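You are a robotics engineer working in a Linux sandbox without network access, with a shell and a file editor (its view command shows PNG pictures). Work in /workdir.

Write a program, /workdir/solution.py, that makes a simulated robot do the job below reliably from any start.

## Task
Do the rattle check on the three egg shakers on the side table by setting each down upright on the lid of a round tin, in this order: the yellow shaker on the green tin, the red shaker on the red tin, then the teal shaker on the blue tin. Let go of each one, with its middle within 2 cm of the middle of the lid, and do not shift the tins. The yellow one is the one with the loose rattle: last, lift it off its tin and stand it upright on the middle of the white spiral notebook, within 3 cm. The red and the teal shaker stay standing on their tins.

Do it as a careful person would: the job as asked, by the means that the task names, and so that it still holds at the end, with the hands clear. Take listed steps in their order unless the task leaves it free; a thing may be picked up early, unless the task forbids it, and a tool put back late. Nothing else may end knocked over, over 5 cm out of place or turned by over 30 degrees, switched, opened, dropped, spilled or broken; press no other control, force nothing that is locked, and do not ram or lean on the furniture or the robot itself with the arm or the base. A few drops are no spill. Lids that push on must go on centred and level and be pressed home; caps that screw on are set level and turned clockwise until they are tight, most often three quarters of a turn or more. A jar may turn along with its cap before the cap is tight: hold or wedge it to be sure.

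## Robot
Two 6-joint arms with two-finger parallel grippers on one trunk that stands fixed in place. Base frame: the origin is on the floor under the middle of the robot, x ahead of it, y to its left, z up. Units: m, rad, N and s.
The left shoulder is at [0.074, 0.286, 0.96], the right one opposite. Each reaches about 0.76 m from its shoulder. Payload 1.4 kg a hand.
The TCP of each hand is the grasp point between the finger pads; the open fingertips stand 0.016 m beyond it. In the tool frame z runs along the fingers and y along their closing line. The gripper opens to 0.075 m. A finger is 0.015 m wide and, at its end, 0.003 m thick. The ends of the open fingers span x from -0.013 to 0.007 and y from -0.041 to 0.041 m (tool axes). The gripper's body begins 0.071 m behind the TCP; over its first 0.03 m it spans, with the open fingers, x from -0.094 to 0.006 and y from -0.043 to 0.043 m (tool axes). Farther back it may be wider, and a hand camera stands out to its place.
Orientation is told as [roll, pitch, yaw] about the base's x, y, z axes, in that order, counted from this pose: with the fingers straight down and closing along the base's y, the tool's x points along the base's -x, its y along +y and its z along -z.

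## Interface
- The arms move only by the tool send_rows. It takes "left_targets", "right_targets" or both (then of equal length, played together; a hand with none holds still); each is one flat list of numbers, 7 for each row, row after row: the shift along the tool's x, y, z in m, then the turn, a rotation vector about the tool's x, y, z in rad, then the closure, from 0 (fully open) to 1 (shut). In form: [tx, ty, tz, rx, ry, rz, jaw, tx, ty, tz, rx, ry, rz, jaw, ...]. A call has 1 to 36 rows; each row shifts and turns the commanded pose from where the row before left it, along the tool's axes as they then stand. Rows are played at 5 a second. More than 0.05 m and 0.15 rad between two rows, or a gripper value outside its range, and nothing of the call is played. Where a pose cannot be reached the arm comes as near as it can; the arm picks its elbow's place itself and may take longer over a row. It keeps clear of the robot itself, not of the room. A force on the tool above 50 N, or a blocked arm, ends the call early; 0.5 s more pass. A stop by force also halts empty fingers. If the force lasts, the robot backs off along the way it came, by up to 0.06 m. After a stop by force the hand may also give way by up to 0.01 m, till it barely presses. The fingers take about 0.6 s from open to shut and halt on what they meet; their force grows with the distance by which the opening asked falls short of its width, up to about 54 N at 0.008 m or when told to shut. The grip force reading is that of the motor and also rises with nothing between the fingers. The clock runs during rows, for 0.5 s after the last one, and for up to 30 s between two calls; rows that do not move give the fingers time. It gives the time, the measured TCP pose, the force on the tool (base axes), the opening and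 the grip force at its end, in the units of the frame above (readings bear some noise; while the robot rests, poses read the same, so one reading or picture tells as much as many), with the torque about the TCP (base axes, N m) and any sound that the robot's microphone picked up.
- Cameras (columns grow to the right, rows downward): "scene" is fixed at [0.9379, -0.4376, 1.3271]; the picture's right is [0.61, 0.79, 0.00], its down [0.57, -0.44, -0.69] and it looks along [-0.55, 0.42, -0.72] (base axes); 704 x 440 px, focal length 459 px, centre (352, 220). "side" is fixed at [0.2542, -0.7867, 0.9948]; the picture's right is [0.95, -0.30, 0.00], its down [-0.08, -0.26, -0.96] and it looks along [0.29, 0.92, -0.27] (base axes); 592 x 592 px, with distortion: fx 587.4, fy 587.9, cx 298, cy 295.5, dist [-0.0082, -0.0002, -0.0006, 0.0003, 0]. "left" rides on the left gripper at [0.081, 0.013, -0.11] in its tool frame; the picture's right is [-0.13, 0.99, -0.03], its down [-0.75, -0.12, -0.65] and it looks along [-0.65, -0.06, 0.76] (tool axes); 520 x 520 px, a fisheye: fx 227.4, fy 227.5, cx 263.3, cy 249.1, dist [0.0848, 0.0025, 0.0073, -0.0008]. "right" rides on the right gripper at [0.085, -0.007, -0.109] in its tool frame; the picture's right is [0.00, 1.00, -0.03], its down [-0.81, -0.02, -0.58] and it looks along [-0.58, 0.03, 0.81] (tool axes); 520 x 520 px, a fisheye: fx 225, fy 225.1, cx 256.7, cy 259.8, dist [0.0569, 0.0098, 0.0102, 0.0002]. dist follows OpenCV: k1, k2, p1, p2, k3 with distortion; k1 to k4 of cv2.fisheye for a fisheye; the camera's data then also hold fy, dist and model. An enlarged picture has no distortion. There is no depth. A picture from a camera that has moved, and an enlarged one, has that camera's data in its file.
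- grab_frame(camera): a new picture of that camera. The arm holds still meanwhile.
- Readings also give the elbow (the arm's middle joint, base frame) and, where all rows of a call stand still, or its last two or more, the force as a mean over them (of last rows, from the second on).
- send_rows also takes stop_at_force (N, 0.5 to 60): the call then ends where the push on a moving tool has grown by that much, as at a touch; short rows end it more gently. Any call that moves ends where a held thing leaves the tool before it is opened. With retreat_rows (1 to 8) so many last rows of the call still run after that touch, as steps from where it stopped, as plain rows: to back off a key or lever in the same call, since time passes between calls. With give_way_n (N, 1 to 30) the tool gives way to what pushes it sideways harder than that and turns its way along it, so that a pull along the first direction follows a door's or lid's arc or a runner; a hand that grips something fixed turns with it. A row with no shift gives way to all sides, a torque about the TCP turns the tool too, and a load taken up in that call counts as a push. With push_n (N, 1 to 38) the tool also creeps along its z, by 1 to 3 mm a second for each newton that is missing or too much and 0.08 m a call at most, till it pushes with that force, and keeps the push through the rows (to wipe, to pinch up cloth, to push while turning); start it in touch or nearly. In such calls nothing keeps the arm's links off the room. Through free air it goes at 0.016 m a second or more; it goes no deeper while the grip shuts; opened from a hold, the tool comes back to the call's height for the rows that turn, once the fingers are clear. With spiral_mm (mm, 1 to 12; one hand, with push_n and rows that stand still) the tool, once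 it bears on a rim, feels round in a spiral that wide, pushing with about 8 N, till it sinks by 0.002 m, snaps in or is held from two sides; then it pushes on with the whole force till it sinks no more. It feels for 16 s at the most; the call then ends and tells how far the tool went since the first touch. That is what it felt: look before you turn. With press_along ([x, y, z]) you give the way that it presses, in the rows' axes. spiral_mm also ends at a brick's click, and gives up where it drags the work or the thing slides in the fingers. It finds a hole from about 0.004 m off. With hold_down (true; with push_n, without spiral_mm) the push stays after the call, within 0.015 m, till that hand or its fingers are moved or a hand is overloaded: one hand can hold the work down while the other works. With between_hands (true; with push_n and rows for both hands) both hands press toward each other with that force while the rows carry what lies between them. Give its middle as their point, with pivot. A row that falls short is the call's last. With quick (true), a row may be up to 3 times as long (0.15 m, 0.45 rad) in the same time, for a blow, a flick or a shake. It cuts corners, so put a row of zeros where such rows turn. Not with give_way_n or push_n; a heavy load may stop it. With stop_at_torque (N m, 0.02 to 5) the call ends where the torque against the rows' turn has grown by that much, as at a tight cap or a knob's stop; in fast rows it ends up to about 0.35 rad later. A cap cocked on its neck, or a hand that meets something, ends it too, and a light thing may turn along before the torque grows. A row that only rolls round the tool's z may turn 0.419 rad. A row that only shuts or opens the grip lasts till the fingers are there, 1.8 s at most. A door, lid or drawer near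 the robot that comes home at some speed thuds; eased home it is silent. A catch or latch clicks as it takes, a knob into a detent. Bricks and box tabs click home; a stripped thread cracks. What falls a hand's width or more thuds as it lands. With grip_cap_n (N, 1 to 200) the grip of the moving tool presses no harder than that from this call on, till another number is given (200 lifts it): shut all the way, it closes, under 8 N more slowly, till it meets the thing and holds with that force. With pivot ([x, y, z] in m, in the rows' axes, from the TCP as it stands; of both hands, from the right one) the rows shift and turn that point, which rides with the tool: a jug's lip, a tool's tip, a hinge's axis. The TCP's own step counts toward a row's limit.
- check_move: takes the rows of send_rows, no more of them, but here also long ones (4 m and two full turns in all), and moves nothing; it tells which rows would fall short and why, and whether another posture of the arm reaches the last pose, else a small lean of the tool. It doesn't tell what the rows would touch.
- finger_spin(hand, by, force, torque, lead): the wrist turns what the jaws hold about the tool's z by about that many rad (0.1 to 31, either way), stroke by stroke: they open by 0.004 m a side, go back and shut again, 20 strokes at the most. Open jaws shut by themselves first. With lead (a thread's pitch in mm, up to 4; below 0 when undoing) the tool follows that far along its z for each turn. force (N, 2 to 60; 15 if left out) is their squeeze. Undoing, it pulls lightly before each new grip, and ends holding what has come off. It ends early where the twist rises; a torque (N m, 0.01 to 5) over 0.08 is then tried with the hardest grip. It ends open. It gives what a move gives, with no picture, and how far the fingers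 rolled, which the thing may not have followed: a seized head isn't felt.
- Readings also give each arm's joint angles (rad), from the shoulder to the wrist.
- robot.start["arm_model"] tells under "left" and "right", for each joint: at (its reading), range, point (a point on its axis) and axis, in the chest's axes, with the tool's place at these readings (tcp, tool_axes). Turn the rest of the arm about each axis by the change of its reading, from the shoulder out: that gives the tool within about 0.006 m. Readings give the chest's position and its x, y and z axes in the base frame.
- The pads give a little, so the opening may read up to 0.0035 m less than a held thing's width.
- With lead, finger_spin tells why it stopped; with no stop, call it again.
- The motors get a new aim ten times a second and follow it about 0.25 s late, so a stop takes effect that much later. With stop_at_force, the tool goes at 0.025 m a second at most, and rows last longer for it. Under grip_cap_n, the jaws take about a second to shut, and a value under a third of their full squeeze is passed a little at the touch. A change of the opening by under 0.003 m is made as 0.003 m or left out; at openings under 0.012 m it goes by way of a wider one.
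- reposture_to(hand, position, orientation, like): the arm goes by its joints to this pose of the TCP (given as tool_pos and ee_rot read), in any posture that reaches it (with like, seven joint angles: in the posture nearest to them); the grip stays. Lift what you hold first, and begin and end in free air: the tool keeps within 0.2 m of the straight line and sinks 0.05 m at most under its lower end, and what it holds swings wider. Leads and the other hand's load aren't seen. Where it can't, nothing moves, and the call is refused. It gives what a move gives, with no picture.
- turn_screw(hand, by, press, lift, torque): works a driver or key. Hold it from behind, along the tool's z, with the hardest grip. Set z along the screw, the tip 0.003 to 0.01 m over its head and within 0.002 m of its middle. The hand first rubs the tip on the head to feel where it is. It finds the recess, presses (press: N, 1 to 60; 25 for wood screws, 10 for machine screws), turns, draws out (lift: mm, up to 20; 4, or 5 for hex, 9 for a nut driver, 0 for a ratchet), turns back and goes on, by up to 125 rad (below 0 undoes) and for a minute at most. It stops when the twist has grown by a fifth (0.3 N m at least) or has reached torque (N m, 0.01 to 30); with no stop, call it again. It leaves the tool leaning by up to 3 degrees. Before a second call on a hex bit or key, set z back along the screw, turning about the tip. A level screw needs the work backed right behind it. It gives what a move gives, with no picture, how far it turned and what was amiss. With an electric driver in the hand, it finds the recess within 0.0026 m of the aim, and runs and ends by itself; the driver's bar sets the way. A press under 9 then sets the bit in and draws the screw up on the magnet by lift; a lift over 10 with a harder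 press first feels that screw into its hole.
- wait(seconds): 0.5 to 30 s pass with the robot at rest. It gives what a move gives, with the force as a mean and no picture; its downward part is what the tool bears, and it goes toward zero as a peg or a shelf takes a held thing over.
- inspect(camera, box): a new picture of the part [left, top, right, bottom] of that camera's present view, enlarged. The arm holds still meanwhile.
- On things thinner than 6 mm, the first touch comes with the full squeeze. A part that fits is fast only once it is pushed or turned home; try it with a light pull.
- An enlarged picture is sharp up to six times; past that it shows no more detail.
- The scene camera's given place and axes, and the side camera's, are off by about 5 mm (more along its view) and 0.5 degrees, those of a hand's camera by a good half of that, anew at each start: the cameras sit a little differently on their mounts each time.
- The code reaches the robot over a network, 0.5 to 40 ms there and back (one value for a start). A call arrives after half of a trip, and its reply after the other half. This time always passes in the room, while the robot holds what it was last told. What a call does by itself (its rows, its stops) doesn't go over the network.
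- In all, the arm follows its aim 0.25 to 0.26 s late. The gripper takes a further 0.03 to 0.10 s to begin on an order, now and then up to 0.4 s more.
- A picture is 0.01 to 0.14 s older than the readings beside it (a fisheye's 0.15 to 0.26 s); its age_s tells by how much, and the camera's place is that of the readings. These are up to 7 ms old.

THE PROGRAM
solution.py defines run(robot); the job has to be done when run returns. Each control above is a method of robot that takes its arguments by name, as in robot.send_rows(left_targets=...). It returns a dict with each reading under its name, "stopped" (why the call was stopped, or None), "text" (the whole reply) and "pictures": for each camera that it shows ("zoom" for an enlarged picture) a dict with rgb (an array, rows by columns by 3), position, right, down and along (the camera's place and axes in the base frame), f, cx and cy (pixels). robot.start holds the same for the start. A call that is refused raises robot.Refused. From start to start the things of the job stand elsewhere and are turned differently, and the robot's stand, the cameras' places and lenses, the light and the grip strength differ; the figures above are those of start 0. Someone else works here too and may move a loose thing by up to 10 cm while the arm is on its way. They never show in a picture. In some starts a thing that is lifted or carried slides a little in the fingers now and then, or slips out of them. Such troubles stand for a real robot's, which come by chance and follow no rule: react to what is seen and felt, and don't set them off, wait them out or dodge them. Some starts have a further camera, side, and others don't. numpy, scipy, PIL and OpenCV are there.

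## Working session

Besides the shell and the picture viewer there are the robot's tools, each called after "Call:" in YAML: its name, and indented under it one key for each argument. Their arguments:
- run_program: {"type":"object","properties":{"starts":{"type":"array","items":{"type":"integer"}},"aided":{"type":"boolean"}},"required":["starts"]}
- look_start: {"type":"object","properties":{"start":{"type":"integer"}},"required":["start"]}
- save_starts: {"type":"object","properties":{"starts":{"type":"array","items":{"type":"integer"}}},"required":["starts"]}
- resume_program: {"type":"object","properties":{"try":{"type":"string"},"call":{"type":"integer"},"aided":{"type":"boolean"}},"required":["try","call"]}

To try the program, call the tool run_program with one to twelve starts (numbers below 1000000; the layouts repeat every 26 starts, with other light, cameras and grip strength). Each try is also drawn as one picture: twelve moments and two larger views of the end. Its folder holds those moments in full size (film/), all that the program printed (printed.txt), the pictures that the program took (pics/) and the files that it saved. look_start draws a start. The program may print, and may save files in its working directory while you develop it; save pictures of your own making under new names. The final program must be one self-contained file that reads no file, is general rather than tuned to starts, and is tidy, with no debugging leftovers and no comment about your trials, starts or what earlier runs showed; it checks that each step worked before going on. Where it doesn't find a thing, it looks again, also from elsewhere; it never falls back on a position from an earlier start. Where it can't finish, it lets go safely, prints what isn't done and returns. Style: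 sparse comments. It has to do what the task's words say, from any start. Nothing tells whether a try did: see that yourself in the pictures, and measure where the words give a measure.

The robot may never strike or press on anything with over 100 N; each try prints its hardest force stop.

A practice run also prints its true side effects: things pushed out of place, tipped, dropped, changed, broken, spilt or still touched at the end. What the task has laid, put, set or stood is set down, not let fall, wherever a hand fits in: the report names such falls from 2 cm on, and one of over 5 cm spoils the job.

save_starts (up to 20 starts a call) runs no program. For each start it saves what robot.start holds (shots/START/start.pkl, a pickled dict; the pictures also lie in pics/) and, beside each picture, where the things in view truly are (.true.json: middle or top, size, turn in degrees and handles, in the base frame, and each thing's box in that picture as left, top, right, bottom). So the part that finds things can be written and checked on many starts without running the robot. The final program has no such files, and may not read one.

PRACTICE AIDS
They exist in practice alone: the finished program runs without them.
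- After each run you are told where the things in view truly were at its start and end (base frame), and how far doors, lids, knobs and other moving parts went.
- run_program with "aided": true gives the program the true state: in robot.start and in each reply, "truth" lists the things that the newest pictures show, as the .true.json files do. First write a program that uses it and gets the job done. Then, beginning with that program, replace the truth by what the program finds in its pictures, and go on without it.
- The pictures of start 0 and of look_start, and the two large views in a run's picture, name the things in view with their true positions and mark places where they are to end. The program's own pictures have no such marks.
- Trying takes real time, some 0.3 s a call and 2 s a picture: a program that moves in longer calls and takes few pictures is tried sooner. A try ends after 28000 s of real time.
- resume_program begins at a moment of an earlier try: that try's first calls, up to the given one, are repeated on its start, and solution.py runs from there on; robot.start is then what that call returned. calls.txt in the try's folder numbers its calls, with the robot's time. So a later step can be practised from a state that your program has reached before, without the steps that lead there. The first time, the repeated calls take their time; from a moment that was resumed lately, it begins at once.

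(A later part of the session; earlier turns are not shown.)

View /workdir/runs/027_start1001/film.png

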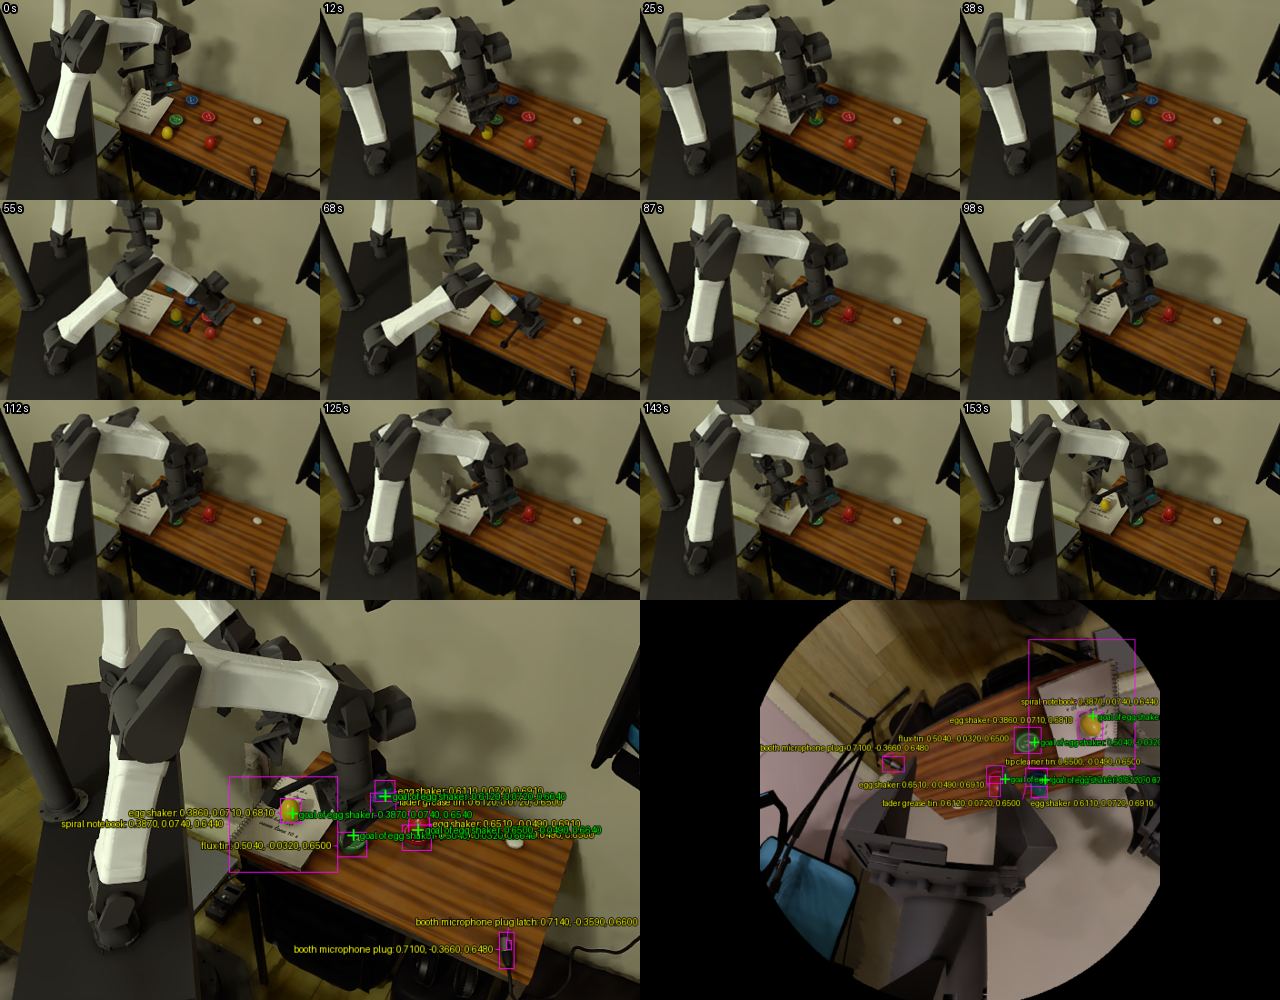

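Call:
run_program:
  starts: [1012,1013,1014,1015,1016,1017,1018,1019,1020,1021,1022,1024]

```text
start 1012: the program ran to its end; ended at 132 s after 118 calls; force stops 0; side effects: none; picture: runs/028_start1012/film.png
truly, at the start (base frame, m): egg shaker middle [0.453, -0.216, 0.58], turned 25.0 degrees; flux tin middle [0.566, -0.096, 0.564], turned -80.0 degrees; egg shaker middle [0.563, -0.276, 0.58], turned -83.0 degrees; tip cleaner tin middle [0.667, -0.174, 0.564], turned 153.0 degrees; egg shaker middle [0.525, 0.041, 0.58], turned 78.0 degrees; fader grease tin middle [0.642, -0.046, 0.564], turned -173.0 degrees; spiral notebook middle [0.375, -0.036, 0.559], turned -46.0 degrees; booth microphone plug latch middle [0.627, -0.442, 0.573], turned to -0.0 degrees (shut 0.0, open 11.0); booth microphone plug middle [0.621, -0.448, 0.563], turned -23.0 degrees
truly, at the end (base frame, m): egg shaker middle [0.375, -0.045, 0.592], turned 55.0 degrees; flux tin middle [0.566, -0.096, 0.564], turned -80.0 degrees; egg shaker middle [0.663, -0.176, 0.601], turned -73.0 degrees; tip cleaner tin middle [0.668, -0.174, 0.564], turned 153.0 degrees; egg shaker middle [0.64, -0.047, 0.601], turned 13.0 degrees; fader grease tin middle [0.642, -0.046, 0.564], turned -173.0 degrees; spiral notebook middle [0.375, -0.036, 0.559], turned -46.0 degrees
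truly, parts that move: booth microphone plug latch turns from 0 (shut) to 11 (open) degrees: -0 at the start, -0 to -0 on the way, -0 at the end

start 1013: the program ran to its end; ended at 145 s after 119 calls; force stops 0; side effects: none; picture: runs/028_start1013/film.png
truly, at the start (base frame, m): egg shaker middle [0.465, 0.012, 0.637], turned -30.0 degrees; flux tin middle [0.513, 0.091, 0.619], turned -55.0 degrees; egg shaker middle [0.544, -0.083, 0.637], turned -35.0 degrees; tip cleaner tin middle [0.643, 0.01, 0.619], turned -49.0 degrees; egg shaker middle [0.49, 0.301, 0.637], turned -39.0 degrees; fader grease tin middle [0.597, 0.204, 0.619], turned -38.0 degrees; spiral notebook middle [0.362, 0.154, 0.614], turned -42.0 degrees
truly, at the end (base frame, m): egg shaker middle [0.36, 0.158, 0.649], turned -35.0 degrees; flux tin middle [0.513, 0.091, 0.619], turned -55.0 degrees; egg shaker middle [0.64, 0.008, 0.66], turned -31.0 degrees; tip cleaner tin middle [0.643, 0.01, 0.619], turned -49.0 degrees; egg shaker middle [0.595, 0.205, 0.66], turned -49.0 degrees; fader grease tin middle [0.597, 0.204, 0.619], turned -38.0 degrees; spiral notebook middle [0.362, 0.154, 0.614], turned -42.0 degrees; booth microphone plug latch middle [0.678, -0.179, 0.629], turned to -0.0 degrees (shut 0.0, open 11.0); booth microphone plug middle [0.673, -0.186, 0.617], turned -41.0 degrees
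truly, parts that move: booth microphone plug latch turns from 0 (shut) to 11 (open) degrees: -0 at the start, -0 to -0 on the way, -0 at the end

start 1014: the program ran to its end; ended at 129 s after 118 calls; force stops 0; side effects: none; picture: runs/028_start1014/film.png
truly, at the start (base frame, m): egg shaker middle [0.517, -0.203, 0.654], turned -44.0 degrees; flux tin middle [0.596, -0.127, 0.636], turned -66.0 degrees; egg shaker middle [0.604, -0.293, 0.654], turned -35.0 degrees; tip cleaner tin middle [0.688, -0.215, 0.636], turned -67.0 degrees; egg shaker middle [0.585, 0.084, 0.654], turned -47.0 degrees; fader grease tin middle [0.684, -0.016, 0.636], turned -35.0 degrees; spiral notebook middle [0.441, -0.042, 0.631], turned -43.0 degrees
truly, at the end (base frame, m): egg shaker middle [0.438, -0.046, 0.667], turned -24.0 degrees; flux tin middle [0.596, -0.127, 0.636], turned -66.0 degrees; egg shaker middle [0.684, -0.216, 0.678], turned -30.0 degrees; tip cleaner tin middle [0.688, -0.215, 0.636], turned -67.0 degrees; egg shaker middle [0.676, -0.011, 0.678], turned -59.0 degrees; fader grease tin middle [0.685, -0.016, 0.636], turned -35.0 degrees; spiral notebook middle [0.441, -0.042, 0.631], turned -43.0 degrees
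truly, parts that move: booth microphone plug latch turns from 0 (shut) to 11 (open) degrees: -0 at the start, -0 to -0 on the way, -0 at the end

start 1015: the program ran to its end; ended at 146 s after 121 calls; force stops 0; side effects: none; picture: runs/028_start1015/film.png
truly, at the start (base frame, m): egg shaker middle [0.44, -0.065, 0.594], turned -48.0 degrees; flux tin middle [0.509, 0.004, 0.577], turned -58.0 degrees; egg shaker middle [0.514, -0.132, 0.594], turned -64.0 degrees; tip cleaner tin middle [0.603, -0.065, 0.577], turned -38.0 degrees; egg shaker middle [0.5, 0.206, 0.594], turned -46.0 degrees; fader grease tin middle [0.598, 0.117, 0.577], turned -32.0 degrees; spiral notebook middle [0.37, 0.089, 0.572], turned -44.0 degrees; booth microphone plug middle [0.674, -0.21, 0.593], turned -52.0 degrees
truly, at the end (base frame, m): egg shaker middle [0.367, 0.097, 0.605], turned -36.0 degrees; flux tin middle [0.509, 0.004, 0.577], turned -58.0 degrees; egg shaker middle [0.599, -0.068, 0.615], turned -59.0 degrees; tip cleaner tin middle [0.603, -0.065, 0.577], turned -38.0 degrees; egg shaker middle [0.598, 0.116, 0.615], turned -40.0 degrees; fader grease tin middle [0.598, 0.117, 0.577], turned -32.0 degrees; spiral notebook middle [0.37, 0.089, 0.572], turned -44.0 degrees; booth microphone plug middle [0.674, -0.21, 0.593], turned -52.0 degrees; booth microphone plug latch middle [0.683, -0.202, 0.587], turned to -0.0 degrees (shut 0.0, open 11.0)
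truly, parts that move: booth microphone plug latch turns from 0 (shut) to 11 (open) degrees: -0 at the start, -0 to -0 on the way, -0 at the end

start 1016: the program ran to its end; ended at 131 s after 110 calls; force stops 0; side effects: none; picture: runs/028_start1016/film.png
truly, at the start (base frame, m): egg shaker middle [0.451, -0.043, 0.63], turned -38.0 degrees; flux tin middle [0.531, 0.037, 0.612], turned -51.0 degrees; egg shaker middle [0.56, -0.129, 0.63], turned -50.0 degrees; tip cleaner tin middle [0.649, -0.04, 0.612], turned -46.0 degrees; egg shaker middle [0.512, 0.244, 0.63], turned -42.0 degrees; fader grease tin middle [0.614, 0.143, 0.612], turned -46.0 degrees; spiral notebook middle [0.388, 0.109, 0.607], turned -39.0 degrees; booth microphone plug middle [0.717, -0.188, 0.629], turned -46.0 degrees
truly, at the end (base frame, m): egg shaker middle [0.385, 0.105, 0.642], turned -19.0 degrees; flux tin middle [0.531, 0.037, 0.612], turned -51.0 degrees; egg shaker middle [0.644, -0.039, 0.652], turned -45.0 degrees; tip cleaner tin middle [0.649, -0.04, 0.612], turned -46.0 degrees; egg shaker middle [0.611, 0.144, 0.652], turned -52.0 degrees; fader grease tin middle [0.614, 0.143, 0.612], turned -46.0 degrees; spiral notebook middle [0.388, 0.109, 0.607], turned -39.0 degrees
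truly, parts that move: booth microphone plug latch turns from 0 (shut) to 11 (open) degrees: -0 at the start, -0 to -0 on the way, -0 at the end

start 1017: the program ran to its end; ended at 137 s after 115 calls; force stops 0; side effects: none; picture: runs/028_start1017/film.png
truly, at the start (base frame, m): egg shaker middle [0.446, -0.037, 0.657], turned -64.0 degrees; flux tin middle [0.543, 0.066, 0.639], turned -54.0 degrees; egg shaker middle [0.529, -0.113, 0.657], turned -62.0 degrees; tip cleaner tin middle [0.646, -0.035, 0.639], turned -46.0 degrees; egg shaker middle [0.526, 0.266, 0.657], turned -47.0 degrees; fader grease tin middle [0.625, 0.162, 0.639], turned -53.0 degrees; spiral notebook middle [0.371, 0.133, 0.633], turned -46.0 degrees; booth microphone plug middle [0.727, -0.21, 0.655], turned -65.0 degrees
truly, at the end (base frame, m): egg shaker middle [0.371, 0.132, 0.67], turned -44.0 degrees; flux tin middle [0.543, 0.065, 0.639], turned -54.0 degrees; egg shaker middle [0.645, -0.036, 0.68], turned -57.0 degrees; tip cleaner tin middle [0.646, -0.035, 0.639], turned -46.0 degrees; egg shaker middle [0.621, 0.164, 0.68], turned -57.0 degrees; fader grease tin middle [0.625, 0.162, 0.639], turned -53.0 degrees; spiral notebook middle [0.371, 0.133, 0.633], turned -46.0 degrees
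truly, parts that move: booth microphone plug latch turns from 0 (shut) to 11 (open) degrees: -0 at the start, -0 to -0 on the way, -0 at the end

start 1018: the program ran to its end; ended at 147 s after 124 calls; force stops 0; side effects: none; picture: runs/028_start1018/film.png
truly, at the start (base frame, m): egg shaker middle [0.438, 0.053, 0.655], turned 127.0 degrees; flux tin middle [0.498, 0.131, 0.637], turned 67.0 degrees; egg shaker middle [0.554, -0.12, 0.655], turned 155.0 degrees; tip cleaner tin middle [0.584, 0.016, 0.637], turned 120.0 degrees; egg shaker middle [0.497, 0.297, 0.655], turned 87.0 degrees; fader grease tin middle [0.638, 0.206, 0.637], turned 143.0 degrees; spiral notebook middle [0.34, 0.181, 0.632], turned -36.0 degrees; booth microphone plug middle [0.706, -0.235, 0.636], turned -16.0 degrees
truly, at the end (base frame, m): egg shaker middle [0.339, 0.176, 0.668], turned 158.0 degrees; flux tin middle [0.498, 0.131, 0.637], turned 67.0 degrees; egg shaker middle [0.585, 0.016, 0.678], turned 170.0 degrees; tip cleaner tin middle [0.584, 0.016, 0.637], turned 120.0 degrees; egg shaker middle [0.637, 0.205, 0.678], turned 77.0 degrees; fader grease tin middle [0.638, 0.206, 0.637], turned 143.0 degrees; spiral notebook middle [0.34, 0.181, 0.632], turned -36.0 degrees
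truly, parts that move: booth microphone plug latch turns from 0 (shut) to 11 (open) degrees: -0 at the start, -0 to -0 on the way, -0 at the end

start 1019: the program ran to its end; ended at 130 s after 111 calls; force stops 0; side effects: none; picture: runs/028_start1019/film.png
truly, at the start (base frame, m): egg shaker middle [0.478, -0.082, 0.588], turned -46.0 degrees; flux tin middle [0.561, -0.023, 0.572], turned -53.0 degrees; egg shaker middle [0.574, -0.16, 0.588], turned -28.0 degrees; tip cleaner tin middle [0.649, -0.073, 0.572], turned -53.0 degrees; egg shaker middle [0.523, 0.176, 0.588], turned -40.0 degrees; fader grease tin middle [0.626, 0.086, 0.572], turned -55.0 degrees; spiral notebook middle [0.408, 0.047, 0.567], turned -40.0 degrees; phone charger middle [0.352, 0.412, 0.444], turned -40.0 degrees
truly, at the end (base frame, m): egg shaker middle [0.404, 0.04, 0.6], turned -26.0 degrees; flux tin middle [0.561, -0.023, 0.572], turned -53.0 degrees; egg shaker middle [0.646, -0.073, 0.609], turned -23.0 degrees; tip cleaner tin middle [0.649, -0.073, 0.572], turned -53.0 degrees; egg shaker middle [0.621, 0.088, 0.609], turned -45.0 degrees; fader grease tin middle [0.626, 0.086, 0.572], turned -55.0 degrees; spiral notebook middle [0.408, 0.047, 0.567], turned -40.0 degrees
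truly, parts that move: booth microphone plug latch turns from 0 (shut) to 11 (open) degrees: -0 at the start, -0 to -0 on the way, -0 at the end

start 1020: the program ran to its end; ended at 140 s after 111 calls; force stops 0; side effects: none; picture: runs/028_start1020/film.png
truly, at the start (base frame, m): egg shaker middle [0.307, -0.097, 0.637], turned -51.0 degrees; flux tin middle [0.409, -0.107, 0.619], turned 160.0 degrees; egg shaker middle [0.297, -0.334, 0.637], turned 75.0 degrees; tip cleaner tin middle [0.361, -0.226, 0.619], turned 119.0 degrees; egg shaker middle [0.523, 0.071, 0.637], turned 150.0 degrees; fader grease tin middle [0.495, -0.16, 0.619], turned 105.0 degrees; spiral notebook middle [0.339, 0.089, 0.614], turned -96.0 degrees; booth microphone plug latch middle [0.233, -0.441, 0.629], turned to -0.0 degrees (shut 0.0, open 11.0); earbud case middle [0.496, -0.377, 0.615], turned -95.0 degrees; booth microphone plug middle [0.224, -0.442, 0.617], turned -70.0 degrees; booth microphone cable middle [0.314, -0.61, 0.75]
truly, at the end (base frame, m): egg shaker middle [0.338, 0.083, 0.649], turned -16.0 degrees; flux tin middle [0.409, -0.107, 0.619], turned 160.0 degrees; egg shaker middle [0.36, -0.228, 0.66], turned 155.0 degrees; tip cleaner tin middle [0.361, -0.226, 0.619], turned 119.0 degrees; egg shaker middle [0.491, -0.161, 0.66], turned 116.0 degrees; fader grease tin middle [0.495, -0.16, 0.619], turned 105.0 degrees; spiral notebook middle [0.339, 0.089, 0.614], turned -96.0 degrees
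truly, parts that move: booth microphone plug latch turns from 0 (shut) to 11 (open) degrees: -0 at the start, -0 to -0 on the way, -0 at the end

start 1021: the program ran to its end; ended at 127 s after 113 calls; force stops 0; side effects: none; picture: runs/028_start1021/film.png
truly, at the start (base frame, m): egg shaker middle [0.528, -0.088, 0.636], turned -32.0 degrees; flux tin middle [0.593, 0.006, 0.619], turned -58.0 degrees; egg shaker middle [0.611, -0.186, 0.636], turned -46.0 degrees; tip cleaner tin middle [0.694, -0.093, 0.619], turned -39.0 degrees; egg shaker middle [0.569, 0.196, 0.636], turned -42.0 degrees; fader grease tin middle [0.677, 0.111, 0.619], turned -42.0 degrees; spiral notebook middle [0.44, 0.063, 0.614], turned -38.0 degrees; phone charger middle [0.396, 0.459, 0.481], turned -42.0 degrees
truly, at the end (base frame, m): egg shaker middle [0.437, 0.057, 0.649], turned -12.0 degrees; flux tin middle [0.593, 0.006, 0.619], turned -58.0 degrees; egg shaker middle [0.691, -0.094, 0.659], turned -42.0 degrees; tip cleaner tin middle [0.694, -0.093, 0.619], turned -39.0 degrees; egg shaker middle [0.674, 0.113, 0.659], turned -47.0 degrees; fader grease tin middle [0.677, 0.111, 0.619], turned -42.0 degrees; spiral notebook middle [0.44, 0.063, 0.614], turned -38.0 degrees
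truly, parts that move: booth microphone plug latch turns from 0 (shut) to 11 (open) degrees: -0 at the start, -0 to -0 on the way, -0 at the end

start 1022: the program ran to its end; ended at 134 s after 113 calls; force stops 0; side effects: none; picture: runs/028_start1022/film.png
truly, at the start (base frame, m): egg shaker middle [0.464, -0.104, 0.587], turned -68.0 degrees; flux tin middle [0.564, 0.021, 0.571], turned -150.0 degrees; egg shaker middle [0.559, -0.145, 0.587], turned 169.0 degrees; tip cleaner tin middle [0.665, -0.046, 0.571], turned -160.0 degrees; egg shaker middle [0.53, 0.159, 0.587], turned -118.0 degrees; fader grease tin middle [0.688, 0.085, 0.571], turned -15.0 degrees; spiral notebook middle [0.385, 0.052, 0.566], turned -43.0 degrees; booth microphone plug middle [0.689, -0.222, 0.585], turned -34.0 degrees; booth microphone plug latch middle [0.695, -0.213, 0.578], turned to -0.0 degrees (shut 0.0, open 11.0)
truly, at the end (base frame, m): egg shaker middle [0.381, 0.049, 0.599], turned -60.0 degrees; flux tin middle [0.564, 0.021, 0.571], turned -150.0 degrees; egg shaker middle [0.657, -0.049, 0.608], turned 174.0 degrees; tip cleaner tin middle [0.665, -0.046, 0.571], turned -160.0 degrees; egg shaker middle [0.677, 0.088, 0.608], turned -103.0 degrees; fader grease tin middle [0.688, 0.085, 0.571], turned -15.0 degrees; spiral notebook middle [0.385, 0.052, 0.566], turned -43.0 degrees; booth microphone plug middle [0.689, -0.222, 0.585], turned -34.0 degrees
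truly, parts that move: booth microphone plug latch turns from 0 (shut) to 11 (open) degrees: -0 at the start, -0 to -0 on the way, -0 at the end

start 1024: the program ran to its end; ended at 148 s after 123 calls; force stops 0; side effects: none; picture: runs/028_start1024/film.png
truly, at the start (base frame, m): egg shaker middle [0.509, -0.133, 0.622], turned -113.0 degrees; flux tin middle [0.616, -0.065, 0.604], turned -156.0 degrees; egg shaker middle [0.604, -0.308, 0.622], turned -100.0 degrees; tip cleaner tin middle [0.678, -0.144, 0.604], turned 11.0 degrees; egg shaker middle [0.564, 0.111, 0.622], turned -42.0 degrees; fader grease tin middle [0.697, -0.014, 0.604], turned 85.0 degrees; spiral notebook middle [0.427, -0.005, 0.599], turned -44.0 degrees
truly, at the end (base frame, m): egg shaker middle [0.429, -0.013, 0.634], turned -94.0 degrees; flux tin middle [0.616, -0.065, 0.604], turned -156.0 degrees; egg shaker middle [0.674, -0.14, 0.644], turned -85.0 degrees; tip cleaner tin middle [0.678, -0.144, 0.604], turned 11.0 degrees; egg shaker middle [0.683, -0.008, 0.644], turned -52.0 degrees; fader grease tin middle [0.696, -0.014, 0.604], turned 85.0 degrees; spiral notebook middle [0.427, -0.005, 0.599], turned -44.0 degrees
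truly, parts that move: booth microphone plug latch turns from 0 (shut) to 11 (open) degrees: -0 at the start, -0 to -0 on the way, -0 at the end
```

```bash
cd /workdir && cat runs/028_start1024/pics/$(ls runs/028_start1024/pics | grep json | sed -n 8p); python3 - <<'EOF'
import glob,cv2,numpy as np,os
print(cv2.imread(sorted(glob.glob('runs/028_start1024/film/*'))[0]).shape)
for run in ('027','028'):
    ds=sorted(glob.glob(f'runs/{run}_*'))
    for half in (0,1):
        rows=[]
        for d in ds[6*half:6*half+6]:
            fs=sorted(glob.glob(d+'/film/*'));im0=cv2.imread(fs[0]);H,W=im0.shape[:2]
            t=[]
            for k in (3,4,6,7,9,11):
                im=cv2.imread(fs[k])[int(.28*H):int(.9*H),int(.28*W):int(.78*W)]
                im=cv2.resize(im,(300,232),interpolation=cv2.INTER_AREA);im=(255*(im/255)**0.7).astype(np.uint8)
                cv2.putText(im,d[-4:]+' '+os.path.basename(fs[k])[3:-4],(3,14),0,0.5,(255,255,255),1);t.append(im)
            rows.append(np.hstack(t))
        cv2.imwrite(f'tmp/m_{run}_{half}.png',np.vstack(rows))
EOF
```

```text
{"position": [0.3821, -0.1813, 0.6782], "right": [-0.4563, 0.8891, -0.036], "down": [0.2528, 0.1683, 0.9527], "along": [0.8531, 0.4257, -0.3016], "f": 229.1, "cx": 257.0, "cy": 258.8, "fy": 229.2, "dist": [0.0299, -0.0168, 0.0069, 0.0004], "model": "fisheye", "age_s": 0.22}(400, 640, 3)
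```

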